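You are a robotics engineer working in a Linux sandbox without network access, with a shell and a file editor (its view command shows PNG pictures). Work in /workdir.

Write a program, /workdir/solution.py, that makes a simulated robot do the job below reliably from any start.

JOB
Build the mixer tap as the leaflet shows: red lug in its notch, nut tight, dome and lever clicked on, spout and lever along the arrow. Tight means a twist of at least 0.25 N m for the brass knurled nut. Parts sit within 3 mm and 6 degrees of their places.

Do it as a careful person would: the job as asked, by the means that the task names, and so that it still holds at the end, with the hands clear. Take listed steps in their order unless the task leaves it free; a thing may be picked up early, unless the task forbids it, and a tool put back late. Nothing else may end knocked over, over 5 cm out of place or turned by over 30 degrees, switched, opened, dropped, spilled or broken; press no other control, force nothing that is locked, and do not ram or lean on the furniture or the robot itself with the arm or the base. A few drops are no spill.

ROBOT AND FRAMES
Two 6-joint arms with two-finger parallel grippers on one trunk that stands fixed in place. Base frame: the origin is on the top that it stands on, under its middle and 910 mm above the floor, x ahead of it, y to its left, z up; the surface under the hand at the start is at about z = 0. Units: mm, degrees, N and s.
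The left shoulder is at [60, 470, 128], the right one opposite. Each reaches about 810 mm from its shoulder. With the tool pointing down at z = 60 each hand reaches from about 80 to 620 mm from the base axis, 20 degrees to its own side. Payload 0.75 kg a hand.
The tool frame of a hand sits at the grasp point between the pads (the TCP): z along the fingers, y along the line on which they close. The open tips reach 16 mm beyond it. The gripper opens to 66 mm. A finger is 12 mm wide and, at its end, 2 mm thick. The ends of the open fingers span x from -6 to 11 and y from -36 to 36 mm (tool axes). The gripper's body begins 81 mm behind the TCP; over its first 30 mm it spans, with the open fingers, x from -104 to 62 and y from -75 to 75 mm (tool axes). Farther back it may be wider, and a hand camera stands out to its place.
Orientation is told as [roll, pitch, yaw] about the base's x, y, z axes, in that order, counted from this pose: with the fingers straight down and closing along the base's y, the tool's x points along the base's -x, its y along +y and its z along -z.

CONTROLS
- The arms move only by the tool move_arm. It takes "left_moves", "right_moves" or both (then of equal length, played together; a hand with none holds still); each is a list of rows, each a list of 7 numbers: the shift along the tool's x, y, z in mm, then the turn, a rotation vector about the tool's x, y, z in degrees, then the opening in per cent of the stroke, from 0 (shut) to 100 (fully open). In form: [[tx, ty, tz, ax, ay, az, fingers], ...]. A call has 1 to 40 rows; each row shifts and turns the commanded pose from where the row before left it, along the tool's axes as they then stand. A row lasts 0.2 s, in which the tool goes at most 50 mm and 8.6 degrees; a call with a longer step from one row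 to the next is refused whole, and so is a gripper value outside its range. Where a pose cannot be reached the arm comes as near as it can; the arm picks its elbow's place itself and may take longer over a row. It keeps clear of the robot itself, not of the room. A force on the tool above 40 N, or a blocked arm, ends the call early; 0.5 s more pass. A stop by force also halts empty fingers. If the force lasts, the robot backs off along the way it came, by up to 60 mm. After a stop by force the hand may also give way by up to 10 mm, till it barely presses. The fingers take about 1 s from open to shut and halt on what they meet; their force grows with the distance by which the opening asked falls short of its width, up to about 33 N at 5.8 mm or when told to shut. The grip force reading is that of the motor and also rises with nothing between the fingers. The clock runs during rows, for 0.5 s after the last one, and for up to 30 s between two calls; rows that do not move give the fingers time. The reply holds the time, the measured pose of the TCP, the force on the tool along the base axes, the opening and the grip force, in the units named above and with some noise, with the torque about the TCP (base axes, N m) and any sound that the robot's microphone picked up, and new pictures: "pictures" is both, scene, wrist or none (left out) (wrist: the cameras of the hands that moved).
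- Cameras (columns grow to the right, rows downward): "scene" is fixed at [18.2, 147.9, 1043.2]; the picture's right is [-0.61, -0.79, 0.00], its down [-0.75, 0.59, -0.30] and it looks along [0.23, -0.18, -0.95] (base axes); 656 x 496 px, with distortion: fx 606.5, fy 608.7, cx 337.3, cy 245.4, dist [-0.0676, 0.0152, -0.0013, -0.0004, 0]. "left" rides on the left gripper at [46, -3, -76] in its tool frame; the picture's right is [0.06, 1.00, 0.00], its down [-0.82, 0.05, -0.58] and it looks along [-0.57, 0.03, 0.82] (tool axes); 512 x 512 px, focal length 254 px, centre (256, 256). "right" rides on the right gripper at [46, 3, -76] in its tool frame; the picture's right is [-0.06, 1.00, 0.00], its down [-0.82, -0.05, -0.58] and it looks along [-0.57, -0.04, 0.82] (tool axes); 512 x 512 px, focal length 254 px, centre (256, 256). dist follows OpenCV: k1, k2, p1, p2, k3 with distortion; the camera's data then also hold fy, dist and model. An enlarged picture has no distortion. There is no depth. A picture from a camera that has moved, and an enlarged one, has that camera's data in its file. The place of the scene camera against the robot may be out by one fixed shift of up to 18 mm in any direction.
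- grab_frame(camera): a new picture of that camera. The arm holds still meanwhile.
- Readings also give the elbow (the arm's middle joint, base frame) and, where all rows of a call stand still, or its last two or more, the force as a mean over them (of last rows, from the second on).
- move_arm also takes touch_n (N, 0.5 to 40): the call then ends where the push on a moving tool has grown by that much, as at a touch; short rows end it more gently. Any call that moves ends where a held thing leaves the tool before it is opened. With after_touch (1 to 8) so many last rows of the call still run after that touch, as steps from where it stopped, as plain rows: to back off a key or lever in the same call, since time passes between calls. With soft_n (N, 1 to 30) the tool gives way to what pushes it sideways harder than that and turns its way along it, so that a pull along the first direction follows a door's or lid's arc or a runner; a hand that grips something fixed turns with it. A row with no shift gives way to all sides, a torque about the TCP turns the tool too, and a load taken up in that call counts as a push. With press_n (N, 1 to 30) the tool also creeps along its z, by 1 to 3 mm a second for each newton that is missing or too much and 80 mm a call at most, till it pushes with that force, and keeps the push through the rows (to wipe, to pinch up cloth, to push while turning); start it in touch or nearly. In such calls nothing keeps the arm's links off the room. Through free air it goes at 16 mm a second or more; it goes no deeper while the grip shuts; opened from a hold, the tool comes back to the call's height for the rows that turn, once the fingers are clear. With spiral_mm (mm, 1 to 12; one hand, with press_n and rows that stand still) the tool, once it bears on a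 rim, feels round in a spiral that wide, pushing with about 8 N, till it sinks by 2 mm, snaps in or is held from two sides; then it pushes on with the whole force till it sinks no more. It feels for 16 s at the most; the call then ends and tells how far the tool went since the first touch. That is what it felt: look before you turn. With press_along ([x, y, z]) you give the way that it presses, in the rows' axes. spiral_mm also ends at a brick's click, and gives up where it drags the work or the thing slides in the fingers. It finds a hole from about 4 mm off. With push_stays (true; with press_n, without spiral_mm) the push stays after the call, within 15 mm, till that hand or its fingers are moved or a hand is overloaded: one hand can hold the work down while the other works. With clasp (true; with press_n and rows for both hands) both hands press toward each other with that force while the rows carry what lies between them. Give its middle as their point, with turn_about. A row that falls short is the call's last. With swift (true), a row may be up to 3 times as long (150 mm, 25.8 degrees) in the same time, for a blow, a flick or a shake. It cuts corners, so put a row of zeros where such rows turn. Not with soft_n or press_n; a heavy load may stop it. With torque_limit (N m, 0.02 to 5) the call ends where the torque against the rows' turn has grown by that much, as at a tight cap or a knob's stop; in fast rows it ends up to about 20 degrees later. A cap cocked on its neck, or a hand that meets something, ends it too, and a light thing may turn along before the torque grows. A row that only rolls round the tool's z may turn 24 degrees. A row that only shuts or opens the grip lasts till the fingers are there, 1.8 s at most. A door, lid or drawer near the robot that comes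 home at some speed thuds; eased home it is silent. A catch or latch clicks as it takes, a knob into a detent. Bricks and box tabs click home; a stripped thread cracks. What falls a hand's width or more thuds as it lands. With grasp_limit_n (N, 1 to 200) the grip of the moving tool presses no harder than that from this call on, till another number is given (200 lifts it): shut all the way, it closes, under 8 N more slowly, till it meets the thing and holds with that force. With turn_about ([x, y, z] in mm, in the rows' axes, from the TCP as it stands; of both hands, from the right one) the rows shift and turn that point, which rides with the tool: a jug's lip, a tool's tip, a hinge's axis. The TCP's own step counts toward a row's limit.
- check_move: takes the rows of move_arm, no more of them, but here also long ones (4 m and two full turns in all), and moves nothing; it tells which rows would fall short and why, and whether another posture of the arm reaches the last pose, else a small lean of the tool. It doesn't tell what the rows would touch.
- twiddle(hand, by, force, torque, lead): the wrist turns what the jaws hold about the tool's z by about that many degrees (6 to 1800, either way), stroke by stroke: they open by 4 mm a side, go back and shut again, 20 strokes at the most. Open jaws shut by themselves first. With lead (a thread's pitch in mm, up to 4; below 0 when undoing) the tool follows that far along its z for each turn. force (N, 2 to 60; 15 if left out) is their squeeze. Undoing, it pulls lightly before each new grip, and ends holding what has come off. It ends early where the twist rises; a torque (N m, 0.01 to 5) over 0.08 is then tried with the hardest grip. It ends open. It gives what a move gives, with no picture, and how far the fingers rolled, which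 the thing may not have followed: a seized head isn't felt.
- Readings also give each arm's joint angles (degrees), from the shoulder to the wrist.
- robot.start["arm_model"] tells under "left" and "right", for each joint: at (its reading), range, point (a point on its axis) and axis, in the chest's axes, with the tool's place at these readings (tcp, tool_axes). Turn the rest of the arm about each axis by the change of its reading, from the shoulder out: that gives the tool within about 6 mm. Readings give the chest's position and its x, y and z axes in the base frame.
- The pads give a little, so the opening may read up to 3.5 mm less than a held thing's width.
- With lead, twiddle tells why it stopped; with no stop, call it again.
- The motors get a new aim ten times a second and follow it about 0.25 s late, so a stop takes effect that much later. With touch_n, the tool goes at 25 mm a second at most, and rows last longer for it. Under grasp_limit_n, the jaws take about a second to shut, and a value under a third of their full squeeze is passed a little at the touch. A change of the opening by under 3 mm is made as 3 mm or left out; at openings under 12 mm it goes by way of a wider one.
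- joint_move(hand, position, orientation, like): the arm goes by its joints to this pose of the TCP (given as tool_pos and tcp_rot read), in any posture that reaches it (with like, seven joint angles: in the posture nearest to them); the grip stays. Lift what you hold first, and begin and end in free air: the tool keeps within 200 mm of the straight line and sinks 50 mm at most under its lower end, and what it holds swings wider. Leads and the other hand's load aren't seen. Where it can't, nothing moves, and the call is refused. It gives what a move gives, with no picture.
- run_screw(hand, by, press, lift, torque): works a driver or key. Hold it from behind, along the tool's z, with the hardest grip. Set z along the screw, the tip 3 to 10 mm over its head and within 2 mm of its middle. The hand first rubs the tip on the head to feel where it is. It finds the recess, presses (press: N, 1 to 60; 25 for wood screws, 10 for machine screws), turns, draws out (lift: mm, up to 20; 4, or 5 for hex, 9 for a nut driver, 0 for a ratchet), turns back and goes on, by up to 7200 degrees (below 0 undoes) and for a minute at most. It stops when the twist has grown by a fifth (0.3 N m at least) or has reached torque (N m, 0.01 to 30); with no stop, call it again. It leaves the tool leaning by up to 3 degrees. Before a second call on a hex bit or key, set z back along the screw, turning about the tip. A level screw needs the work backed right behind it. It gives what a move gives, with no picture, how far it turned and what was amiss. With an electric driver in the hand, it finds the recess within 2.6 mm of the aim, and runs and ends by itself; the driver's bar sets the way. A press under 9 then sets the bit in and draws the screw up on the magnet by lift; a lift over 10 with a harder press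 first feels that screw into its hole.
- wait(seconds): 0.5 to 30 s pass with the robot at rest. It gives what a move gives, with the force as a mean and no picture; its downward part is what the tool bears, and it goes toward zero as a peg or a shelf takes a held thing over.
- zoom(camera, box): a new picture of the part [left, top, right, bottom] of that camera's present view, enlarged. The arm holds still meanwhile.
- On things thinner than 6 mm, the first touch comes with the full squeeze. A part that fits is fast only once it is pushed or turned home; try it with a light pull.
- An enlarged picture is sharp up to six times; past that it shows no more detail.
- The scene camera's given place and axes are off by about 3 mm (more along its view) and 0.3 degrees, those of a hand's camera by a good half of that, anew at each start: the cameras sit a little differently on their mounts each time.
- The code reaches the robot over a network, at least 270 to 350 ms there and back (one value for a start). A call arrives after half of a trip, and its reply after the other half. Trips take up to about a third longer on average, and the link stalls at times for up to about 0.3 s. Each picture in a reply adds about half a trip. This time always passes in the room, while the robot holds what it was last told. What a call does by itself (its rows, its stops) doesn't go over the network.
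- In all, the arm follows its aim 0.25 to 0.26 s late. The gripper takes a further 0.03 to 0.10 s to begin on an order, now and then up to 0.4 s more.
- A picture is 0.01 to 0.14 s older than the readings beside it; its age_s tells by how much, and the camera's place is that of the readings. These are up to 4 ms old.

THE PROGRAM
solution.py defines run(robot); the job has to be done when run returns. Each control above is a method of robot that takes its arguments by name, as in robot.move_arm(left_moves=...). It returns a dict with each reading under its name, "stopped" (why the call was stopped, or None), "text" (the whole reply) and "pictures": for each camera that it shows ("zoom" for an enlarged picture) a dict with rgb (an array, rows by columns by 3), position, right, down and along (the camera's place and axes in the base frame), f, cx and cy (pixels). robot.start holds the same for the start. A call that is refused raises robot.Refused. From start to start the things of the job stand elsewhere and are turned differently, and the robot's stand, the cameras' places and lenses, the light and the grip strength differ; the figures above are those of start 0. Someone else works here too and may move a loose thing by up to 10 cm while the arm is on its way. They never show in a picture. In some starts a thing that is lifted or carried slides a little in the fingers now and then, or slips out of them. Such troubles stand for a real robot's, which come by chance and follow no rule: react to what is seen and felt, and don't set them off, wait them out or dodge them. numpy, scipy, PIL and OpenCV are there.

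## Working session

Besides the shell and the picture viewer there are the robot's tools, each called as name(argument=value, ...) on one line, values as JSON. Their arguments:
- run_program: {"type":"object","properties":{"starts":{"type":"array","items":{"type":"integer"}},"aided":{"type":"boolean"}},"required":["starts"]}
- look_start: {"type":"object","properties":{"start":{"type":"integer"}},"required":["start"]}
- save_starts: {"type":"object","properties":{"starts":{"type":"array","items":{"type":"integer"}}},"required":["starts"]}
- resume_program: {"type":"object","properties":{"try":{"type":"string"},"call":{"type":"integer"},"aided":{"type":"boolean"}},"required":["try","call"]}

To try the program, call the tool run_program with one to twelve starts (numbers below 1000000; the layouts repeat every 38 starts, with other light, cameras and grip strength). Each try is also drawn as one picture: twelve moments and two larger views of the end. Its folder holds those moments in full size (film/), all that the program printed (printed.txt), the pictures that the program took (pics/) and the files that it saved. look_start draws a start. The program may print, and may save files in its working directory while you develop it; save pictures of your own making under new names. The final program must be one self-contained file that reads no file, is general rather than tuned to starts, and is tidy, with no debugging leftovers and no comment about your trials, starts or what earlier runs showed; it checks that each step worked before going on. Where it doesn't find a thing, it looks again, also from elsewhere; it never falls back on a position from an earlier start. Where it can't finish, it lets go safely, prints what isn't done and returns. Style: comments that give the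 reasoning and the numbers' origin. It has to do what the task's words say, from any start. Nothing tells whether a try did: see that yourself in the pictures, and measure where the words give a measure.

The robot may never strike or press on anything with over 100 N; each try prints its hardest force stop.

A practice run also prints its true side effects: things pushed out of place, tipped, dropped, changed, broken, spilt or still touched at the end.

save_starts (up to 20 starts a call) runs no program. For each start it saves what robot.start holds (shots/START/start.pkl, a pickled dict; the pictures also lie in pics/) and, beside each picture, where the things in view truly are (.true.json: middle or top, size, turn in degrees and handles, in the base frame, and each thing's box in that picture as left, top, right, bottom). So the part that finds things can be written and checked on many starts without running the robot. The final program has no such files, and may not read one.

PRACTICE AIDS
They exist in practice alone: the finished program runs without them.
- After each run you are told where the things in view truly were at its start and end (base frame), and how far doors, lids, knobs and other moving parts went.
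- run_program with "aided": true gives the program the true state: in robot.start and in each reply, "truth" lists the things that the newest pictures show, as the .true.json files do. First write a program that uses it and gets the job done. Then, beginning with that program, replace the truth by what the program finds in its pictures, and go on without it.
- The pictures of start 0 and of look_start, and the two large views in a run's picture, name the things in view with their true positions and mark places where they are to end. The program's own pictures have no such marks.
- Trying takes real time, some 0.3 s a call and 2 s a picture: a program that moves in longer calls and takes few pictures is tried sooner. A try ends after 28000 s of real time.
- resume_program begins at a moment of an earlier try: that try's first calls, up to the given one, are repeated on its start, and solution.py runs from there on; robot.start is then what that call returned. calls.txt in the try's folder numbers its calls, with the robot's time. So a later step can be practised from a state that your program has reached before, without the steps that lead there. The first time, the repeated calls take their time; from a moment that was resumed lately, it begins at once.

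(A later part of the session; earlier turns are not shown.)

```bash
cd /workdir && cat src/k_job.py
```

```text
# ---------------------------------------------------------------------------------------------
# The job
# ---------------------------------------------------------------------------------------------
# The leaflet's order, and the heights of each part's origin over the block's top: clear of all
# that is on the tap (the arm sags by 7 mm under the spout), meeting the rim that it has to pass, resting loosely, and home.
Seat = namedtuple("Seat", "clear meets rests home")
SEATS = {"spout": Seat(100, 93, 11, 9), "cartridge": Seat(93, 93, 64.6, 64.6),
         "nut": Seat(130.6, 93, 85.9, 81.2), "dome": Seat(130.6, 109, 65.5, 63.5),
         "lever": Seat(130.6, 130.6, 121.5, 120)}
CLICKING = ("spout", "dome", "lever")
HEADED = ("spout", "cartridge", "lever")  # these end in line with the block; the others are round
PITCH = 1.5
TIGHT = 0.5  # N m: twice what is asked, as the reading carries up to 0.2 of the joints' friction
TAP_TOP = [(x, y, z) for x in (-40, 40) for y in (-40, 40) for z in (0, 110)]


class Job(Bench):
    """Builds the tap. Each step is chosen from what was last seen, so that a slip or a thing that
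    has been moved only means looking again."""

    def __init__(self, robot):
        super().__init__(robot)
        self.fast = set()  # the parts that have clicked, and the nut once it is tight
        self.set_aside = set()  # the parts that have been moved to a better pose
        self.tries = 0  # steps spent on the present part
        self.last_seen = None  # where the part in hand was when it went missing
        self.by_tips = False  # whether a grip has just failed to click the part on
        self.play = 3.0  # degrees that the spout may be off the arrow; more after each correction

    def on_axis(self, z, angle=0.0):
        return self.poses["block"] @ shift(z=z) @ turn(Z, angle)

    def held(self, hand):
        """The held part's pose in the block's axes."""
        return inv(self.poses["block"]) @ hand.pose @ hand.hold

    def press(self, hand, newtons, rows, **options):
        hand.press(-self.poses["block"][:3, 2], newtons, rows, **options)
        log('  press', newtons, options, untwist(self.held(hand)), txt(hand))  #DBG
        self.check_grip(hand)

    # -- looking --------------------------------------------------------------------------------
    def refit(self, hand, name, pose, mm, degrees):
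        """A part's pose from one picture, with the hand staying where it is."""
        points = carry(pose, skin_of(SHAPES[name][:1]) if name == "spout" else SKINS[name])
        if name == "spout":
            points = np.vstack([points, carry(pose @ TUBE, [(0, 0, 45)])])
        view = hand.look(points, 4 + mm)
        others = placed(self.tap(name), self.poses["block"])
        for wider in (1, 3):
            fit = fit_shape(SHAPES[name], [view], pose, doubt(mm * wider, degrees * wider, frame(GRIPS[name][1] * Z)),
                            reach=4 * wider, others=others, guesses=60 * wider)
            if fit.score > 0.38:
                break
        log(' refit', name, fit.score, round(fit.seen), wider, untwist(inv(pose) @ fit.pose)); keep('refit ' + name, view, [(name, fit.pose)])  #DBG
        if fit.score < FOUND:
            raise Missing(name)
        return fit.pose

    def refit_hold(self, hand):
        self.check_grip(hand)
        pose = self.refit(hand, hand.load, hand.pose @ hand.hold, 2, 3)
        hand.hold = inv(hand.pose) @ pose

    def refit_block(self, views, others, but=None, glimpse=False):
        """The arm's errors change a little with its posture, so the block is fitted anew in the
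        posture in which it is worked on. A mere glimpse of it cannot tell that it is gone."""
        block = self.poses["block"]
        for wider in (1, 6):
            cov = doubt(1, 0.5, inv(block) @ views[0].pose) + doubt(
                (1.5 * wider, 1.5 * wider, 0.5), (0.2, 0.2, 0.6 * wider))
            fit = fit_shape(self.tap(but), views, block, cov, reach=4.5 * wider, others=others,
                            guesses=40 * wider, slack=0.12 * len(views) ** 1.5)
            if fit.score > FOUND or glimpse:
                break
        log(' block', fit.score, round(fit.seen), wider, 'top moved', carry(inv(block) @ fit.pose, [0, 0, 93]) - [0, 0, 93], rotvec(inv(block) @ fit.pose))  #DBG
        [keep('block', view, [('block', fit.pose)] + [(n, fit.pose @ s) for n, s in self.seated.items() if n != but]) for view in views]  #DBG
        if fit.score > 0.2:
            self.set_block(fit.pose)
        elif not glimpse:
            raise Missing("block")

    def check(self, name):
        """Measures how a part sits on the tap."""
        believed = self.seated[name]
        long = name in ("spout", "lever")  # these are seen with their surroundings, in case they have swung
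        points = [radius * heading(a) + z * Z for a in range(0, 360, 45)
                  for radius, z in ((45, 0), (85 if long else 45, believed[2, 3] + 65))]
        views = self.close_views(carry(self.poses["block"], points), 215, ["block", *self.seated], 30)
        self.refit_block(views, placed(SHAPES[name], self.poses[name]), name)
        others = placed(self.tap(name), self.poses["block"])

        def best(starts):
            return max((fit_shape(SHAPES[name], views, start, doubt((1.5, 1.5, 4), (2.5, 2.5, 4)), reach=6,
                                  others=others, guesses=60, slack=0.3) for start in starts), key=lambda fit: fit.merit)

        heights = np.arange(SEATS[name].home, max(believed[2, 3], SEATS[name].home) + (45 if name == "spout" else 12), 8)
        fit = best([self.poses[name]] + [self.on_axis(z, yaw(believed)) for z in heights])
        if long and fit.weakest < 0.35:
            fit = best(fit.pose @ turn(Z, angle) for angle in range(0, 360, 6))
            fit = best([fit.pose] + [self.on_axis(z, yaw(inv(self.poses["block"]) @ fit.pose)) for z in heights])
        if name == "cartridge":
            start, red = lug_turned(views, fit.pose, others)
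            log('  red', red, yaw(inv(fit.pose) @ start))  #DBG
            if red > 0.15:
                fit = fit_shape(SHAPES[name], views, start, doubt(1, (1, 1, 3)), reach=3, others=others, slack=0.3)
        log('check', name, fit.score, fit.parts, untwist(inv(self.poses["block"]) @ fit.pose)); [keep('check ' + name, view, [(name, fit.pose)]) for view in views]  #DBG
        # The spout's ring has the dome's outline, so the dome must show better than the nut under it.
        under = name == "dome" and fit_shape(SHAPES["nut"], views, self.poses["nut"], doubt(1.5, 1.5), reach=3,
                                             others=placed(SHAPES["block"], self.poses["block"]), slack=0.3).score
        if fit.score < max(0.25, under):
            raise Missing(name)
        self.note(name, fit.pose)
        if name not in self.seated or self.seated[name][2, 3] > SEATS[name].home + 6:
            self.fast.discard(name)

    def note(self, name, pose):
        """Takes down a part's pose, and whether that is on the tap."""
        self.poses[name] = pose
        seat = inv(self.poses["block"]) @ pose
        self.seated.pop(name, None)
        if np.hypot(*seat[:2, 3]) < 25 and tilt(seat) < 40:
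            self.seated[name] = seat

    def engaged(self, name, seat):
        """Whether a part at this pose in the block's axes needs no more than pushing or turning."""
        low = SEATS[name].meets - 4 if name == "spout" else SEATS[name].rests + 3.5
        in_line = name not in ("cartridge", "lever") or abs(yaw(seat)) < 12
        # A nut that hangs on the cartridge's collar is cocked by 6 degrees or more.
        level = tilt(seat) < (3 + self.tries / 2 if name == "nut" else 14)
        return seat[2, 3] < low and np.hypot(*seat[:2, 3]) < 5 and level and in_line

    def is_home(self, name):
        """Heights in pictures are good to 1 or 2 mm only, so the click and the twist decide. The
        cartridge stands 7 mm higher while its lug is on the rim."""
        seat = self.seated.get(name)
        if seat is None or name in HEADED and abs(yaw(seat)) > (self.play if name == "spout" else 5.5):
            return False
        return seat[2, 3] < SEATS[name].home + 3.5 if name == "cartridge" else name in self.fast

    # -- taking and leaving ---------------------------------------------------------------------
    def check_grip(self, hand):
        # The pads give, so the opening reads up to 3.5 mm less than the width.
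        if not max(hand.grasp.width - 6, 1) < hand.gap < hand.grasp.width + 5:
            raise Missing(hand.load)

    def take(self, hand, name, grasp):
        """Closes the fingers on the part, after a last look from just short of it."""
        hand.opening = grasp.opening
        tool = self.poses[name] @ grasp.tool
        try:
            self.go(hand, tool @ shift(z=-45))
            self.note(name, self.refit(hand, name, self.poses[name], 2, 1.5))
            hand.settle(self.poses[name] @ grasp.tool @ shift(z=-35), 1.5)
            if hand.line(self.poses[name] @ grasp.tool, 8, touch_n=22):
                raise Trouble(f"the fingers meet something short of the {name}")
        except Trouble as trouble:
            hand.barred += [tool] * (not isinstance(trouble, Missing))  # another grasp is chosen next
            raise
        self.shut(hand, name, grasp)

    def shut(self, hand, name, grasp):
        hand.settle(self.poses[name] @ grasp.tool, 1.2)
        hand.grip(0 if grasp.width < grasp.opening else grasp.opening)
        log(' shut', name, txt(hand))  #DBG
        hand.load, hand.grasp, hand.hold = name, grasp, inv(hand.pose) @ self.poses[name]
        self.check_grip(hand)

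    def release(self, hand, sink=0.0):
        """Lets go of the part and draws the fingers back. They first sink by so many mm where the
        part would otherwise stay lying on one of them."""
        self.note(hand.load, shift(z=-sink) @ hand.pose @ hand.hold)
        hand.load = None
        hand.grip(STROKE if sink else hand.grasp.opening)
        if sink:
            hand.line(shift(z=-sink) @ hand.pose, 5)
        self.back_off(hand, 80 if sink else 45)

    def back_off(self, hand, mm=45):
        for away in (hand.pose @ shift(z=-mm), hand.pose @ shift(z=-45), shift(z=40) @ hand.pose):
            if straight(hand.links, hand.joints, away, 8, 3) is not None:
                hand.line(away, 8)
                break

    def set_down(self, hand, pose):
        """Stands the held part at a pose on the top, the board or the block."""
        self.go(hand, shift(z=28) @ pose @ inv(hand.hold))
        hand.settle(shift(z=7) @ pose @ inv(hand.hold), 2.0)
        for _ in range(6):
            height = hand.pose[2, 3]
            hand.press(-Z, 2, 6)
            if height - hand.pose[2, 3] < 1.5:
                break
        self.release(hand)

    # -- bringing a part to the tap -------------------------------------------------------------
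    def swivel_room(self):
        """The headings of the spout, in steps of 15 degrees, from which it swivels to the arrow
        without striking anything. They may pass 180 degrees, where the long way round is free."""
        solids = self.room.solids(["block", "spout"])
        free = [0]
        for step in (15, -15):
            for angle in range(step, 22 * step, step):
                if min(clear_of(solids, carry(self.on_axis(z, angle), SKINS["spout"])).min()
                       for z in (9, 100)) < 28:
                    break
                free.append(angle)
        return free

    def ways_home(self, name):
        """A part may go on at another heading than its last one, and be taken afresh there."""
        seat = SEATS[name]
        angles = {"spout": self.swivel_room, "lever": lambda: [0]}.get(name, lambda: range(-180, 180, 15))()
        return [Way(3 + abs(angle) / 90 if angle and name in HEADED else 0,
                    [self.on_axis(z, angle) for z in (seat.clear + 12, max(seat.home, 28))]) for angle in angles]

    def ways_aside(self, name):
        """Where no grasp serves both here and on the tap, the part is first set down in a better
        pose: upright, or lying where a slanted hand can take it. An overturned one is laid on its
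        side. The lever's blade bars the way from there, so it is leant on its rim, and let fall
        upright: its centre of gravity is 15 mm high and 22 mm from that rim, which allows 55 degrees."""
        pose, block = self.poses[name], self.poses["block"]
        stances = [(0, UPRIGHT)] if name != "spout" else []  # it does not stand without its rest
        if tilt(pose) > 125:
            stances = [(8, SIDE @ turn(Z, angle)) for angle in (45, 135)]
        elif tilt(pose) > 55 and name == "lever":
            stances = [(0, turn(X, angle)) for angle in (35, -35)]
        elif tilt(pose) > 55 or name == "spout":
            stances += [(8, frame_zx((0, 0, 0), pose[:3, 2] * [1, 1, 0], pose[:3, 0]))]
        if name == "lever":
            stances += [(25, frame(axes=pose[:3, :3]))]  # as a last resort, out of a corner as it lies
        # The top is known to be there only between the part and the block, and a little beside.
        # The board may lie on it; the last millimetres are felt.
        middle = middle_of(name, pose) * [1, 1, 0] + BOARD_TOP * Z
        places = [(0, frame(middle))] + [
            (1 + far / 150, frame(middle + far * heading(bearing(block[:3, 3] - middle) + angle)))
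            for far in (90, 180) for angle in range(-80, 81, 40)]
        places += [(0, block @ shift(x, y)) for x in (75, 135) for y in (54, -54) if name in ("cartridge", "nut", "dome")]
        solids = self.room.solids([name, "block"]) + placed(SHAPES["block"][1:], block)
        reaches = [Reach(self.room, hand, [name]) for hand in self.hands]
        ways = []
        for (cost, stance), (far, place), angle in itertools.product(stances, places, range(-180, 180, 15)):
            end = place @ turn(Z, angle) @ resting(name, stance, 0)
            points, change = carry(end, SKINS[name]), untwist(inv(pose) @ end)
            on_block = place[2, 3] > 30
            if (np.linalg.norm(change[:3]) < 80 and np.linalg.norm(change[3:]) < 40 or on_block and cost
                    or clear_of(solids, points).min() < 8
                    or not on_block and clear_of(placed(SHAPES["block"][:1], block), points + 30 * Z).min() < 20):
                continue
            if cost and name not in ("spout", "lever"):  # it has to be taken again, slanting from its top
                cost += min(reach.cost([end @ across(GRIPS[name][1], bearing(end[2, :2]) + side, lean)])
                            for reach in reaches for side, lean in ((0, 45), (180, -45)))
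            if cost < np.inf:
                ways.append(Way(cost + far, [shift(z=28) @ end, end]))
        return sorted(ways, key=lambda way: way.cost)

    def mount(self, name):
        """Takes the part and puts it onto the tap, or at least into a better pose."""
< truncated lines 259-332 >
...G
            return self.held(hand)[2, 3]

        hand.line(self.on_axis(90, angle) @ inv(hand.hold), 4)
        self.press(hand, 3, 5)
        if height() > 85:
            self.press(hand, 3, 5, spiral_mm=6)
            if height() > 85:
                return False
        for z in (74, 62):
            if self.held(hand)[2, 3] > z + 4:
                hand.line(self.on_axis(z, angle) @ inv(hand.hold), 5)
                if height() > z + 8:
                    break
        return self.held(hand)[2, 3] < 80

    def sink(self, hand, angle):
        """Lowers the held part with a light push, and gives whether it rests. Where it is held
        up, it feels round for the opening, or turns to and fro for the notch or the stem's square."""
        name, seat = hand.load, SEATS[hand.load]
        rests = seat.rests + 7 * (name == "cartridge" and abs(angle) > 1)  # the lug lies on the rim

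        def above():
            return self.held(hand)[2, 3] - rests

        if self.held(hand)[2, 3] > seat.meets:
            hand.line(self.on_axis(seat.meets - 3, angle) @ inv(hand.hold), 4)
        stalls = 0
        while stalls < 3:
            before = above()
            # A push of 5 N lowers the hand by about 3 mm a row.
            self.press(hand, 5 + 2 * stalls, int(np.clip(before / 3 + 4, 5, 20)))
            stalled = before - above() < 1
            if above() < (4.5 if stalled else 2.5):  # the readings' heights are good to 3 mm
                return True
            stalls += stalled
            if stalled and (name == "cartridge" and above() < 11 or name == "lever" and stalls == 2):
                for turned in (4 * stalls, -8 * stalls, 4 * stalls):
                    self.press(hand, 3, 3 * abs(turned) // 4 + 2, turned=turned)
                    if name == "cartridge" and abs(hand.torque[2]) > 0.3:
                        # The notch holds the lug, with some 4 degrees of play to either side.
                        self.press(hand, 3, 6, turned=-6 * np.sign(turned))
                        return True
            elif stalled:
                self.press(hand, 6, 5, spiral_mm=2 + stalls)
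        return above() < 4.5

    # -- making it fast -------------------------------------------------------------------------
    def click(self, hand, snaps):
        """Pushes the part harder and harder until one more snap has been heard. The pads slide
        down chrome from about 20 N on; then the fingertips on its top get their turn."""
        name, start, hardest = hand.load, self.held(hand), 0.0
        tips = hand.grasp.width == hand.grasp.opening
        down = hand.links.tool(hand.q)[:3, :3].T @ -self.poses["block"][:3, 2]
        for newtons in range(10, 66, 4):
            if hand.snaps > snaps or self.held(hand)[2, 3] < start[2, 3] - 7:  # a click takes 2 mm
                break
            if newtons <= 30:
                self.press(hand, newtons, 6)
            # Beyond what press_n gives, the command is led deeper, up to the robot's stop at 40 N.
            elif hand.move([np.r_[1.5 * down, 0, 0, 0]] + [np.zeros(6)] * 3):
                hardest = 40
                break
            hardest = max(hardest, hand.force[2])
            log('  click', newtons, untwist(self.held(hand)), txt(hand))  #DBG
        # What bears all that the robot can push has clicked before, or stands too high in the next look.
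        if hand.snaps > snaps or tips and hardest > 34:
            self.fast.add(name)
        self.by_tips = name not in self.fast and not tips
        if self.held(hand)[2, 3] < SEATS[name].home - 3:
            hand.hold = inv(hand.pose) @ self.on_axis(SEATS[name].home, yaw(start))

    def push_top(self, name):
        """Clicks a part on with the fingertips."""
        self.by_tips = False
        hand, grasp, _ = choose_stroke(self.room, name, tip_grasps(name), self.poses[name], 0)
        snaps = hand.snaps
        self.take(hand, name, grasp)
        del self.seated[name]
        self.press(hand, 6, 8)
        hand.hold = inv(hand.pose) @ self.poses[name]
        self.click(hand, snaps)
        self.press(hand, 1, 8)
        self.release(hand)

    def arc(self, hand, tool, degrees, lead=0.0, step=7.0):
        """Joint angles that carry this pose of the tool round the tap's axis."""
        block, path = self.poses["block"], [hand.joints]
        for angle in np.linspace(0, degrees, int(abs(degrees) / step) + 2)[1:]:
            about = block @ shift(z=lead * angle / 360) @ turn(Z, angle) @ inv(block)
            path.append(hand.links.solve(about @ tool, path[-1]))
            if hand.links.margin(path[-1]) < 0:
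                raise Trouble("a turn is out of reach")
        return path[1:]

    def push_home(self, name):
        """Takes a part that sits on the tap, swivels it if it is the spout, and clicks it on."""
        angle = yaw(self.seated[name])
        fast = name in self.fast
        degrees = -angle if fast else 0.0
        if name == "spout":
            free = self.swivel_room()
            degrees = -min((angle, angle - 360 * np.sign(angle)), key=lambda a: abs(a) + 10 * max(
                a - max(free), min(free) - a, 0))
        covered = name == "spout" and len(self.seated) > 1
        options = swivel_grasps() if covered else [grasp for grasp in grasps(name) if grasp.cost < 3]
        hand, grasp, arc = choose_stroke(self.room, name, options, self.on_axis(SEATS[name].home, angle), degrees)
        snaps = hand.snaps
        self.take(hand, name, grasp)
        angle = yaw(self.seated.pop(name))
        if fast:
            self.swivel_down(hand, angle + arc)
        else:
            # Above its seals the spout turns freely; on them it would drag the block along.
            z = max(self.held(hand)[2, 3], 25)
            hand.settle(self.on_axis(z, angle) @ inv(hand.hold), 2.0, hand.hold[:3, 3])
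            if name == "spout":
                hand.follow(self.arc(hand, self.on_axis(z, angle) @ inv(hand.hold), arc, step=3), spin=4, drag=0)
                hand.settle(self.on_axis(z, angle + arc) @ inv(hand.hold), 1.0, hand.hold[:3, 3])
            if not self.sink(hand, angle + arc):
                raise Trouble(f"the {name} does not go down")
            if arc == degrees:
                self.click(hand, snaps)
        self.press(hand, 1, 8)
        self.release(hand)

    def swivel_down(self, hand, angle):
        """Turns a part that has clicked on to this heading. That takes some 0.4 N m, nearly as
        much as turns the block, so the hand presses the block down meanwhile."""
        self.play = min(self.play + 0.5, 5.0)
        for _ in range(8):
            miss = np.clip(wrap(yaw(self.held(hand)) - angle), -20, 20)
            if abs(miss) < 0.6:
                break
            self.press(hand, 10, 5 + int(abs(miss)), turned=miss, about=self.poses["block"][:3, 3])

    def screw(self):
        """Runs the nut down in strokes, clockwise, and tightens it. Before each new grip the nut is
        seen afresh, so that the fingers close round it and do not drag the block."""
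        self.note("nut", self.poses["block"] @ shift(*self.seated["nut"][:3, 3]))
        options = [grasp for grasp in grasps("nut") if grasp.cost < 3]
        hand, grasp, arc = choose_stroke(self.room, "nut", options, self.poses["nut"], -300)
        self.take(hand, "nut", grasp)
        turned = 0.0
        while True:
            self.seated.pop("nut")
            start = self.held(hand)
            tool = self.on_axis(start[2, 3]) @ grasp.tool
            went = self.stroke(hand, tool, arc)
            turned -= went
            log(' stroke', round(went), round(turned), untwist(self.held(hand)), txt(hand))  #DBG
            # From its first thread to its seat the nut takes three turns.
            if "nut" in self.fast or turned > 5 * 360:
                break
            z = self.held(hand)[2, 3]
            hand.load = None
            hand.grip(STROKE)
            hand.follow(self.arc(hand, self.on_axis(z, went) @ grasp.tool, -went))
            seen = inv(self.poses["block"]) @ self.refit(hand, "nut", self.on_axis(z), 2, 1)
            self.set_block(self.poses["block"] @ shift(*seen[:2, 3]))
            self.note("nut", self.on_axis(seen[2, 3]))
            self.shut(hand, "nut", grasp)
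        self.release(hand)

    def stroke(self, hand, tool, arc):
        """One stroke of the nut, slow enough that the stop on torque comes within 0.5 N m. Gives
        how far it went."""
        def resistance():
            return hand.torque @ self.poses["block"][:3, 2]

        went, first = 0.0, yaw(self.held(hand))
        while went > arc + 2:
            block = self.poses["block"]
            here = block @ shift(z=PITCH * went / 360) @ turn(Z, went) @ inv(block) @ tool
            part = max(arc - went, -75)
            stopped = hand.follow(self.arc(hand, here, part, PITCH, 2.4), drag=0, torque_limit=0.2)
            self.check_grip(hand)
            went += wrap(yaw(self.held(hand)) - first - went)
            log('  turned', round(went, 1), stopped, resistance(), untwist(self.held(hand))[:3], txt(hand))  #DBG
            if stopped or resistance() > 0.25:
                # The wrist gives a degree for 0.14 N m. If it is the seat, the hand stays behind.
                before = yaw(self.held(hand))
                for _ in range(14):
                    if resistance() > TIGHT:
                        self.fast.add("nut")
                        return went
                    if wrap(before - yaw(self.held(hand))) > 5:
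                        break
                    hand.follow(self.arc(hand, hand.pose, -1.0))
                    log('   step', round(wrap(yaw(self.held(hand)) - first), 2), resistance(), txt(hand))  #DBG
                went += wrap(yaw(self.held(hand)) - first - went)
            if part > -75 and not stopped:
                break
        return went

    # -- the whole ------------------------------------------------------------------------------
    def advance(self, name):
        """One step toward having this part home, and a look at what came of it."""
        if name not in self.poses:
            return self.find(name)
        if name not in self.seated or not self.engaged(name, self.seated[name]):
            self.mount(name)
        elif self.by_tips and (name != "spout" or abs(yaw(self.seated[name])) < self.play):
            self.push_top(name)
        elif name == "nut":
            self.screw()
        elif name == "cartridge":
            self.mount(name)
        else:
            self.push_home(name)
        self.look_at(name)

    def find(self, name):
        """Finds a part that has been moved or has fallen: near its last place, on the tap, all over."""
        if self.last_seen is None or not self.search_near(name, self.last_seen):
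            self.troubles += 1
            self.note(name, self.on_axis(SEATS[name].rests))
            self.look_at(name)
            if name not in self.poses:
                self.search_all(name)
        self.note(name, self.poses[name])

    def look_at(self, name):
        """Looks where the part is believed to be, and forgets that place if it is not there."""
        if name in self.poses:
            self.last_seen = middle_of(name, self.poses[name])
        if name in self.seated:
            try:
                self.check(name)
            except Missing as missing:
                if missing.args[0] == "block":
                    raise
                del self.poses[name], self.seated[name]
                self.fast.discard(name)
        elif name in self.poses:
            self.inspect(name, [self.poses[name]])

    def let_go(self):
        """Frees the hands after a trouble. A part that is still held stays on the tap if it is
        well on, and otherwise goes back to where it was taken."""
        for hand in self.hands:
            name = hand.load
            if name:
                pose, seat = hand.pose @ hand.hold, self.held(hand)
                over_tap = np.hypot(*seat[:2, 3]) < 8
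                moved = pose[:3, 3] - self.poses[name][:3, 3]
                if hand.gap < max(hand.grasp.width - 12, 1):  # it has slipped out, and lies somewhere below
                    hand.load, self.last_seen = None, middle_of(name, pose)
                    if over_tap:
                        self.note(name, pose)
                    elif np.linalg.norm(moved) > 45:
                        del self.poses[name]
                elif over_tap and seat[2, 3] < SEATS[name].meets - 6 or np.linalg.norm(moved) < 8:
                    hand.press(-Z, 1, 8)
                    self.release(hand)
                    continue
                else:
                    hand.rise(20)
                    self.set_down(hand, self.poses[name])
                    continue
            if not self.parked(hand):
                hand.grip(max(hand.opening, hand.gap + 10) if hand.opening < STROKE - 10 else STROKE)
                self.back_off(hand)

    def build(self, name):
        trouble, self.troubles, self.by_tips, self.last_seen = None, 0, False, None
        for hand in self.hands:
            hand.barred.clear()
        for self.tries in range(24):
            try:
                if trouble:
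                    log('TROUBLE', repr(trouble))  #DBG
                    self.let_go()
                    self.recover(name, trouble)
                    trouble = None
                if self.is_home(name):
                    return
                self.advance(name)
            except (Trouble, self.robot.Refused) as error:
                log(traceback.format_exc(limit=-3))  #DBG
                trouble = error
        raise Lost(f"the {name} is not home")

    def recover(self, name, trouble):
        """Looks again at whatever may have changed."""
        self.troubles += 1
        if isinstance(trouble, Missing) and trouble.args[0] == "block":
            self.find_block(min(self.hands, key=self.parked))
            self.refit_block(self.close_views(carry(self.poses["block"], TAP_TOP), 260, ["block", *self.seated]), [])
        self.look_at(name)

    def run(self):
        self.map_room(self.calibrate())
        for name in SEATS:
            log('=====', name, self.hands[0].reply['time_s'], self.hands[1].reply['time_s'])  #DBG
            self.build(name)
        # The work above it may have swivelled the spout.
        self.check("spout")
        self.build("spout")


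def run(robot):
    job = Job(robot)
    try:
        job.run()
        print("The tap is built.")
    except (Trouble, Lost, robot.Refused) as error:
        log(traceback.format_exc())  #DBG
        print(f"Stopped: {error}. Not done: {', '.join(name for name in SEATS if not job.is_home(name))}.")
    for step in (job.let_go, *(lambda hand=hand: job.park(hand) for hand in job.hands)):
        try:
            step()
        except (Trouble, robot.Refused) as error:
            print(f"The hands may not be clear: {error}.")
```

```bash
cd /workdir && sed -n 257,336p src/k_job.py
```

```text
    def mount(self, name):
        """Takes the part and puts it onto the tap, or at least into a better pose."""
        cost, choice = choose_grasp(self.room, name, self.ways_home(name), False)
        aside = False
        if cost > 12:  # hand and arm would be cramped
            other_cost, other = choose_grasp(self.room, name, self.ways_aside(name), True)
            if other is not None and (choice is None or other_cost < cost + 3 and name not in self.set_aside):
                choice, aside = other, True
        if choice is None:
            raise Trouble(f"neither hand can take the {name}")
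        hand, grasp, way = choice
        self.take(hand, name, grasp)
        was_on = self.seated.pop(name, None)
        hand.rise(30 if was_on is None else max(SEATS[name].clear + 10 - was_on[2, 3], 15))
        self.refit_hold(hand)
        if aside:
            self.set_aside.add(name)
            return self.set_down(hand, way.poses[-1])
        angle = yaw(inv(self.poses["block"]) @ way.poses[-1])
        by_tube = name == "spout" and grasp.width < 30
        snaps = hand.snaps
        for _ in range(3):
            self.hover(hand, angle, by_tube)
            if self.hang(hand, angle) if by_tube else self.sink(hand, angle):
                break
            hand.rise(max(SEATS[name].clear + 12 - self.held(hand)[2, 3], 10))
        else:
            hand.barred.append(hand.pose)  # another grasp or heading is chosen next
            raise Trouble(f"the {name} does not go down")
        if by_tube:
            # The spout stays cocked where it is let go, or slides down; the fingers allow for both.
            return self.release(hand, sink=max(self.held(hand)[2, 3] - 30, 0.5))
        if name == "nut":  # its flange may bear on the cartridge's collar, 2 mm short of the thread
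            self.press(hand, 6, 5, spiral_mm=2)
        if name in CLICKING and grasp.cost < 1.5 and (name == "dome" or abs(angle) < 1):
            self.click(hand, snaps)
        self.press(hand, 1, 8)
        self.release(hand)

    def hover(self, hand, angle, by_tube):
        """Brings the held part over the tap, sees both in the same posture, and lines them up. With
        a grip on the spout's tube a finger hides most of the tap, which is then first seen from a
        way back."""
        seat = SEATS[hand.load]

        def aim(z):
            return self.on_axis(z, angle) @ inv(hand.hold)

        def see_block(glimpse):
            view = hand.look(carry(self.poses["block"], TAP_TOP), 5)
            self.refit_block([view], placed(SHAPES[hand.load], hand.pose @ hand.hold), glimpse=glimpse)

        if by_tube:
            above, reach = aim(seat.clear + 20), Reach(self.room, hand)
            spots = [shift(*above[:2, :3] @ (x, 0, z)) @ above
                     for x, z in ((-110, -70), (-76, -68), (-110, -20), (-40, -100), (-50, -45))]
            for spot in [spot for spot in spots if reach.cost([spot], hand.gap) < 12][:1]:
                self.go(hand, spot)
                see_block(False)
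        self.go(hand, aim(seat.clear + 12))
        for _ in range(3):
            self.refit_hold(hand)
            see_block(by_tube)
            off = np.hypot(*self.held(hand)[:2, 3])
            hand.settle(aim(seat.clear + 7), 1.2, hand.hold[:3, 3])
            if off < 6:
                break
        hand.settle(aim(seat.meets + 3), 0.8, hand.hold[:3, 3])
        log(' above', untwist(self.held(hand)), txt(hand))  #DBG

    def hang(self, hand, angle):
        """Slips the spout's ring over the body, and gives whether it is well on. A grip on the tube
        bears little, so it pushes only to feel for the opening; looks tell if the ring goes along."""
        def height():
            self.refit_hold(hand)
            log(' hang', untwist(self.held(hand)), txt(hand))  #DBG
            return self.held(hand)[2, 3]

        hand.line(self.on_axis(90, angle) @ inv(hand.hold), 4)
        self.press(hand, 3, 5)
```

```bash
cd /workdir && cat src/h_grasp.py src/g_room.py src/e_parts.py
```

```text
# ---------------------------------------------------------------------------------------------
# Choosing a grasp
# ---------------------------------------------------------------------------------------------
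PADS = np.array([1.5, 0, 6])  # the middle of the pads, in the tool's axes: 10 mm behind the tips
# Width between the pads, and the height of their middle on the part: so high that the fingertips
# stay clear of the spout's tube, the body's rim and the dome; and where it is only moved about.
GRIPS = {"spout": (54.4, 54, 54), "cartridge": (35.2, 40, 28), "nut": (48.7, 15, 14),
         "dome": (55.2, 32, 24), "lever": (45, 14, 7)}
# The pads let a part swing about the line on which they close from about 0.15 N m on. The spout
# (3 N) is therefore held in line with its tube, or by the tube at its centre of gravity.
BALANCE = 60.0  # mm along the tube

Grasp = namedtuple("Grasp", "cost tool width opening")  # tool: its pose in the part's axes
Way = namedtuple("Way", "cost poses")  # poses of a part, from hovering to set down


def across(height, azimuth, lean):
    """Tool across a part's axis, leaning about the line on which the fingers close. With a lean
    below 0 the fingers point toward the azimuth, away from the camera."""
    return shift(z=height) @ turn(Z, azimuth) @ turn(Y, lean) @ DOWN @ shift(*-PADS)


def serves(name, azimuth, lean):
    """Whether the fingers keep off the spout's tube and the lever's blade."""
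    off_x = abs(wrap(2 * azimuth)) / 2  # at 90 they close along the part's x
    return {"spout": off_x == 90 and abs(lean) < 40, "lever": off_x <= 45}.get(name, True)


def azimuths(name, pose):
    """Of a round part that lies at this pose, some grasps close exactly level."""
    level = 45 < tilt(pose) < 135 and name not in ("spout", "lever")
    return bearing(pose[2, :2]) * level + np.arange(0, 360, 15)


def grasps(name, pose=np.eye(4)):
    """The grasps across a part's axis that serve on the tap, the most upright ones first."""
    width, height, _ = GRIPS[name]
    return [Grasp((lean / 22) ** 2, across(height, azimuth, lean), width, min(STROKE, width + 22))
            for lean in (0, -8, 10, -16, 20, -25, 32, -35, 45, -45, 55, -55, 65, -65, 78, -78, 90, -90)
            for azimuth in azimuths(name, pose) if serves(name, azimuth, lean)]


def loose_grasps(name, pose):
    """The grasps with which a part is only moved about: from any side, and for tight corners also
    with a narrow opening, by the cartridge's stem, or by two flat faces."""
    width, _, height = GRIPS[name]
    holds = [(0, height, width, min(STROKE, width + 22)), (4, height, width, width + 9)]
    holds += [(5, 58, 10.5, 24)] * (name == "cartridge")
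    found = [Grasp(cost, across(z, azimuth, lean), wide, opening) for cost, z, wide, opening in holds
             for lean in range(-165, 181, 15) for azimuth in azimuths(name, pose) if serves(name, azimuth, lean)]
    # The cost, the middle between the faces, the pads' distance from there, and the width.
    faces = {"nut": [(3, shift(z=14), 20, 28)], "dome": [(3, shift(z=27), 22, 54.5)],
             "lever": [(0, BLADE @ shift(out), 2, 5.2) for out in (28, 45)]}.get(name, [])
    for (cost, middle, off, wide), azimuth, side in itertools.product(faces, azimuths(name, pose), (Y, -Y)):
        if name != "lever" or abs(wrap(2 * azimuth)) >= 120:
            tool = middle @ turn(Z, azimuth) @ frame_zx((-off, 0, 0), X, side) @ shift(*-PADS)
            found.append(Grasp(cost, tool, wide, np.clip(wide + 11, 44, STROKE)))
    return found


def tube_grasps():
    """The spout from its side, where the pads' width takes the ring's push. The camera faces the
    ring, and sees it the better the more the fingers point toward it."""
    found = []
    for roll, lean in itertools.product((50, 60, 70, 80, 90, 105), (-30, -20, -10, 0, 12)):
        for side in (1, -1):
            tool = (TUBE @ shift(z=BALANCE) @ turn(Z, side * roll) @ frame_zx((0, 0, 0), X, Z)
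                    @ turn(Y, lean) @ shift(*-PADS) @ shift(z=-2))
            found.append(Grasp(2 + ((lean + 25) / 20) ** 2 + ((roll - 70) / 25) ** 2, tool, 19.4, 34))
    return found


def swivel_grasps():
    """The spout from above, by its tube; the farther out, the finer it can be set."""
    return [Grasp((lean / 22) ** 2 + (150 - out) / 60, shift(*carry(TUBE, out * Z)) @ across(0, azimuth, lean), 19.4, 42)
            for out in (140, 110, 80, 50) for lean in (0, -12, -25, 15) for azimuth in (0, 180)]


def tip_grasps(name):
    """No grip: the fingertips 4 mm over the part's top, on the middle of its rim."""
    top, opening = {"spout": (54, 48), "dome": (54, 37), "lever": (24, 20)}[name]
    return [Grasp((lean / 14) ** 2, shift(z=top + 4) @ turn(Z, azimuth) @ turn(Y, lean) @ DOWN @ shift(-3.4, 0, -16),
                  opening, opening) for lean in (0, -8, 8, -16, 16, -25, 25, -35) for azimuth in range(0, 360, 15)]


class Reach:
    """Costs of tool poses for one hand, by posture and by how tight the room is there."""

    def __init__(self, room, hand, skip=(), floor=BOARD_TOP, at_tap=False, margin=0.0):
        self.hand, self.clearance, self.margin = hand, room.gauge(hand, skip, floor, at_tap), margin
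        self.known = {}

    def cost(self, poses, gap=STROKE):
        """The highest cost among poses that follow one another; endless if a joint has to jump."""
        worst, last = 0.0, None
        for pose in poses:
            key = (gap, *np.round(pose[:3].ravel() + 1e-4, 2))
                self.known[key] = self._cost(pose, gap)
            cost, q = self.known[key]
            if cost == np.inf or last is not None and np.abs(q - last).max() > 50:
                return np.inf
            worst, last = max(worst, cost), q
        return worst

    def _cost(self, pose, gap):
        q = self.hand.links.solve(pose)
        cost = strain(self.hand.links, q)
        if any(np.linalg.norm(untwist(inv(barred) @ pose) * [1, 1, 1, 2, 2, 1]) < 30 for barred in self.hand.barred):
            cost = np.inf
        if cost < np.inf:
            room = self.clearance(arm_balls(self.hand, q, gap)) - self.margin
            fingers, rest = room[:2 * len(FINGER)].min(), room[2 * len(FINGER):].min()
            cost += np.inf if fingers < 1 or rest < 4 else (
                3 * max(1 - fingers / 8, 0) ** 2 + 4 * max(1 - rest / 30, 0) ** 2)
        return cost, q


def floor_under(name, pose):
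    """Height of the board or the top under the place where the part is taken, 2 mm generous."""
    points = carry(pose, skin_of(SHAPES[name][:1]) if name == "cartridge" else SKINS[name])
    place = carry(pose @ TUBE, BALANCE * Z) if name == "spout" else carry(pose, GRIPS[name][1] * Z)
    return np.clip(points[np.linalg.norm((points - place)[:, :2], axis=1) < 45, 2].min(), -12, BOARD_TOP) + 2


def slant_cost(tool):
    """A hand that slants far comes near the top with its body."""
    return (angle_between(tool[:3, 2], -Z) / 35) ** 2 if tool[2, 2] < -0.4 else np.inf


def choose_grasp(room, name, ways, aside):
    """The least cost, and the (hand, grasp, way) with which the part can be taken where it is
    and brought along one of the ways: onto the tap, or aside."""
    pose, best = room.poses[name], (np.inf, None)
    floor = floor_under(name, pose)
    options = (loose_grasps if aside else grasps)(name, pose) + (tube_grasps() if name == "spout" else [])
    on_tap = np.hypot(*(inv(room.poses["block"]) @ pose)[:2, 3]) < 25
    for hand in room.hands:
        here, there = Reach(room, hand, [name], floor, on_tap), Reach(room, hand, [name], at_tap=not aside)
        for grasp in options:
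            tool = pose @ grasp.tool
            cost = grasp.cost + (slant_cost(tool) if aside else 0)
            if cost < best[0] and tool[2, 2] < -0.4:
                cost += here.cost([tool @ shift(z=-45), tool, shift(z=30) @ tool], grasp.opening)
                for way in ways:
                    total = cost + way.cost
                    if aside and total < best[0]:
                        total += slant_cost(way.poses[-1] @ grasp.tool)
                    if total < best[0]:
                        total += there.cost((at @ grasp.tool for at in way.poses), grasp.opening if aside else STROKE)
                        best = min(best, (total, (hand, grasp, way)), key=lambda found: found[0])
    log('choose', name, 'aside' * aside, best[0], best[1] and (best[1][0].name, best[1][1].width, 'lean', round(angle_between(best[1][1].tool[:3, 2], -Z)), 'way', round(best[1][2].cost, 1)))  #DBG
    return best


def choose_stroke(room, name, options, low, degrees):
    """The (hand, grasp, arc) with which a part on the tap is best taken, brought down to the pose
    low and turned there toward so many degrees. A unit of cost weighs as 12 degrees."""
    best = -np.inf, None
    for hand in room.hands:
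        reach = Reach(room, hand, [name], at_tap=True)
        for grasp in options:
            tool = room.poses[name] @ grasp.tool
            cost = reach.cost([tool @ shift(z=-45), tool, low @ grasp.tool], grasp.opening)
            arc = 0.0
            while cost < np.inf:
                if abs(arc) >= min(abs(degrees), 15):
                    merit = abs(arc) + 60 * (arc == degrees) - 12 * (grasp.cost + cost)
                    best = max(best, (merit, (hand, grasp, arc)), key=lambda found: found[0])
                if arc == degrees:
                    break
                before, arc = arc, arc + np.clip(degrees - arc, -15, 15)
                arc = degrees if abs(arc - degrees) < 1e-6 else arc
                cost = max(cost, reach.cost((low @ turn(Z, a) @ grasp.tool for a in (before, arc)), grasp.opening))
    log('stroke', name, round(degrees), best[0], best[1] and (best[1][0].name, 'lean', angle_between(best[1][1].tool[:3, 2], -Z).round(), 'arc', round(best[1][2])))  #DBG
    if best[1] is None:
        raise Trouble(f"neither hand can reach the {name} on the tap")
    return best[1]
# ---------------------------------------------------------------------------------------------
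# Keeping clear: the hand and arm as balls, the room as solids
# ---------------------------------------------------------------------------------------------
# Rows of x, y, z, radius in the tool's axes; a finger's y counts from its pad.
FINGER = np.array([(x, y, z, r) for xs, y, z, r in (
    ((-1, 4, 8), 1.5, 14.5, 1.5), ((-3, 3, 8), 3, 7, 3), ((-3, 7), 5, -3, 5), ((-6, 7), 8, -16, 8),
    ((-10, 7), 14, -33, 12), ((-14, 6), 20, -55, 16)) for x in xs])
GRIPPER = np.array([(x, y, -99, 20) for x in (-25, 8, 42) for y in (-57, -20, 20, 57)]
                   + [(46, 0, -80, 16), (-55, 0, -103, 22), (-84, 0, -105, 26), (-90, 0, -130, 26)]
                   + [(0, 0, z, 45) for z in (-135, -170, -200)])
# The trunk with its foot, and the arms' bases, as wide as the robot itself keeps its arms off them.
FIXTURES = [Lathe([(54, 0, 0), (54, 55, 0)]), Lathe([(25, 0, 0), (25, 900, 0)])] + [
    Lathe([(radius, 0, 0), (radius, top, 0)], at=shift(60, y))
    for y in (470, -470) for radius, top in ((110, 70), (75, 170))]
BOARD_TOP = 9.0


def arm_balls(hand, q, gap):
    elbow, wrist, tool = hand.links.joints(q)
    finger = FINGER + [0, gap / 2, 0, 0]
    balls = np.vstack([finger, finger * [1, -1, 1, 1], GRIPPER])
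    balls[:, :3] = carry(tool, balls[:, :3])
    return np.vstack([balls, np.column_stack([np.linspace(elbow, wrist, 6), np.full(6, 42)])])


def load_balls(name, pose):
    return np.column_stack([carry(pose, SKINS[name]), np.zeros(len(SKINS[name]))])


class Room:
    """Where things are, as far as is known, and how freely an arm moves among them."""

    def __init__(self, hands):
        self.hands = hands
        self.poses = {}

    def solids(self, but=()):
        return FIXTURES + [shape for name, pose in self.poses.items() if name not in but
                           for shape in placed(SHAPES[name], pose) if not isinstance(shape, Wire)]

    def gauge(self, hand, skip=(), floor=BOARD_TOP, at_tap=False):
        """A function that gives the clearance of each ball from all but the skipped things, and
        with at_tap, but for what stands on the tap's axis. Only one arm works at a time; the other
        one is parked."""
        other = self.hands[hand is self.hands[0]]
        beside = arm_balls(other, other.park, STROKE)[2 * len(FINGER) - 2:]
        shapes = self.solids([*skip, hand.load])
        if at_tap:
            shapes = [shape for shape in shapes if np.linalg.norm(
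                carry(inv(self.poses["block"]), skin_of([shape]))[:, :2], axis=1).max() > 40]
        solids = [(shape, inv(shape.at)) for shape in shapes]

        def clearance(balls):
            points = balls[..., :3]
            apart = (cdist(points.reshape(-1, 3), beside[:, :3]) - beside[:, 3]).min(1) - 15
            return np.min([points[..., 2] - floor, apart.reshape(points.shape[:-1])] + [
                shape.distance(carry(back, points)) for shape, back in solids], 0) - balls[..., 3]

        return clearance

    def route(self, hand, goal):
        """Joint angles of a way to the posture. Where the even swing is not clear by 25 mm (less
        near its ends, if they are tighter), it leads over postures with the arm raised."""
        clearance = self.gauge(hand)

        def free(path):
            balls = [arm_balls(hand, q, max(hand.gap, hand.opening)) for q in path]
            if hand.load:
                balls = [np.vstack([own, load_balls(hand.load, hand.links.tool(q) @ hand.hold)])
                         for own, q in zip(balls, path)]
            room = clearance(np.array(balls))
            return (room - np.minimum(np.minimum(room[0], room[-1]) - 2, 25)).min()

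        def raised(q, by):
            return np.clip(q + [0, -by, 0, 0, by * np.cos(np.radians(q[3])) / 2, 0],
                           hand.links.limits[0] + 5, hand.links.limits[1] - 5)

        best = -np.inf, None
        for first, last in sorted(itertools.product((0, 6, 14, 25, 40), repeat=2), key=sum):
            stops = [hand.joints, raised(hand.joints, first), raised(goal, last), goal]
            path = stops[:1]
            for stop in stops[1:]:
                if np.abs(stop - path[-1]).max() > 0.01:
                    path += swing(hand.links, path[-1], stop)
            best = max(best, (free(path), path[1:]), key=lambda found: found[0])
            if best[0] >= 0:
                break
        return best[1] if best[0] > -14 else None


def strain(links, q):
    """Cost of a posture: endless near a joint's limit, near full stretch, or with the wrist so
    straight that its two rolls line up."""
    if q is None:
        return np.inf
    spare = np.array([links.margin(q) - 3, q[2] - links.crank - 14, q[4] - 18])
    if spare.min() < 0:
        return np.inf
    return np.maximum(1 - spare / [15, 22, 20], 0) ** 2 @ [2, 4, 2] + (q[3] / 90) ** 2 + (q[5] / 200) ** 2


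# ---------------------------------------------------------------------------------------------
# The parts, as measured in enlarged pictures from several sides. Each has its origin in the
# middle of its underside and its z along the tap's axis; arrow, spout and blade point along x.
# ---------------------------------------------------------------------------------------------
def dot(x, y, z, radius):
    return Wire([(x, y, z) + radius * heading(a) for a in range(0, 361, 45)], 2.0, face=Z)


ARROW = [(x, y - 45.4, 0) for x, y in ((115.5, -3.8), (145, -3.8), (145, -13.7), (165.5, 0),
                                       (145, 13.7), (145, 3.8), (115.5, 3.8), (115.5, -3.8))]
TUBE = shift(26, 0, 28.3) @ turn(Y, 90 - 24.9)  # the spout's tube runs along this z
BLADE = shift(22, 0, 22.2) @ turn(Y, -12.1) @ shift(z=-2.6)  # the lever's blade runs along this x
NOZZLE = 185.3  # from the ring's axis
SHEET = turn(Y, 28)  # the leaflet leans back
SHAPES = {
    # The block's origin is on its top, under the brass body; the notch looks along -y.
    "block": [Box((-60, -80, -36.5), (180, 80, 0)), Wire(ARROW, 1.5, face=Z),
              Lathe([(29, 0, .5), (29, 7.2, .7), (27.5, 8.6, .5), (22, 8.61, .5)]),
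              Lathe([(22, 8.6, 0), (22, 16.6, .8), (22, 52.8, .8), (22, 64, .3), (21, 65, .5),
                     (21, 92.2, .7), (20.2, 93, .3)],
                    [(0, 8.6, 0), (0, 64.2, 0), (19, 64.21, .5), (19, 93, 1)])],
    "spout": [Lathe([(27.2, 0, 1), (27.2, 54, 1)], [(22.7, 0, 1.2), (22.7, 54, 1.2)], outline=.7),
              Lathe([(9.7, 0, 0), (9.7, 162, 0)], at=TUBE, outline=.7),
              Lathe([(11.4, 69.5, .8), (11.4, 77.2, .4), (12.7, 79.2, .4), (12.7, 112.7, .8),
                     (9.6, 115.7, .8)], at=shift(NOZZLE), outline=.7)],
    # Barrel with its blue foot, collar, square stem, red lug and the red stripe over it.
    "cartridge": [Lathe([(17.6, 0, .7), (17.6, 12, 1.5), (17.6, 39, .3), (16.6, 40, .3)]),
                  Lathe([(12.1, 40, .6), (12.1, 47.2, .3), (11.3, 48, .3)]),
                  Box((-4.5, -4.5, 48), (4.5, 4.5, 65.2), 1.2),
                  Box((-3.5, -21, 21.5), (3.5, -17, 27.8), 1.5),
                  Box((-2, -17.9, 27.8), (2, -12, 40.3), 1.5)],
    "nut": [Lathe([(24.2, 0, 1), (24.35, 27.4, .6), (23.75, 28, 1)],
                  [(21.9, 0, 1), (21.9, 24.5, 0), (13.45, 24.51, .6), (13.45, 27.5, .7),
                   (13.95, 28, 1)], outline=.7)],
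    "dome": [Lathe([(27.6, 0, .7), (27.5, 44, 0), (27.3, 46.2, 0), (23.5, 52.6, 0), (16.01, 54.5, 0)],
                   [(25.3, 0, 1), (25.3, 41.5, 0), (16, 49.5, .6), (16, 54.5, 1.5)], outline=.7)],
    "lever": [Lathe([(22.5, 0, .7), (22.5, 20.9, 1), (19.5, 24, .6)], outline=.4),
              Box((0, -9, -2.6), (76.4, 9, 2.6), at=BLADE),
              dot(8, 5, 24, 2.35), dot(8, -5, 24, 2.35)],
    # The leaflet with its printed grid. It may be found a column off, so the room that is kept
    # for it, with that under its fold, is 110 mm wider on either side.
    "leaflet": [Box((0, -210, 0), (3, 210, 300), at=SHEET)]
    + [Wire(carry(SHEET, [(0, y, 8), (0, y, 272)])) for y in range(-200, 201, 100)]
    + [Wire(carry(SHEET, [(0, -200, z), (0, 200, z)])) for z in (8, 140, 272)],
    "leaflet's room": [Box((-5, -320, 0), (3, 320, 300), at=SHEET), Box((45, -320, 0), (190, 320, 90))],
    "post": [Box((-20, -20, 0), (20, 20, 68))],  # of the spout's rest
}
SKINS = {name: skin_of(shapes) for name, shapes in SHAPES.items()}
BLOCK_TOP = 66.0
```

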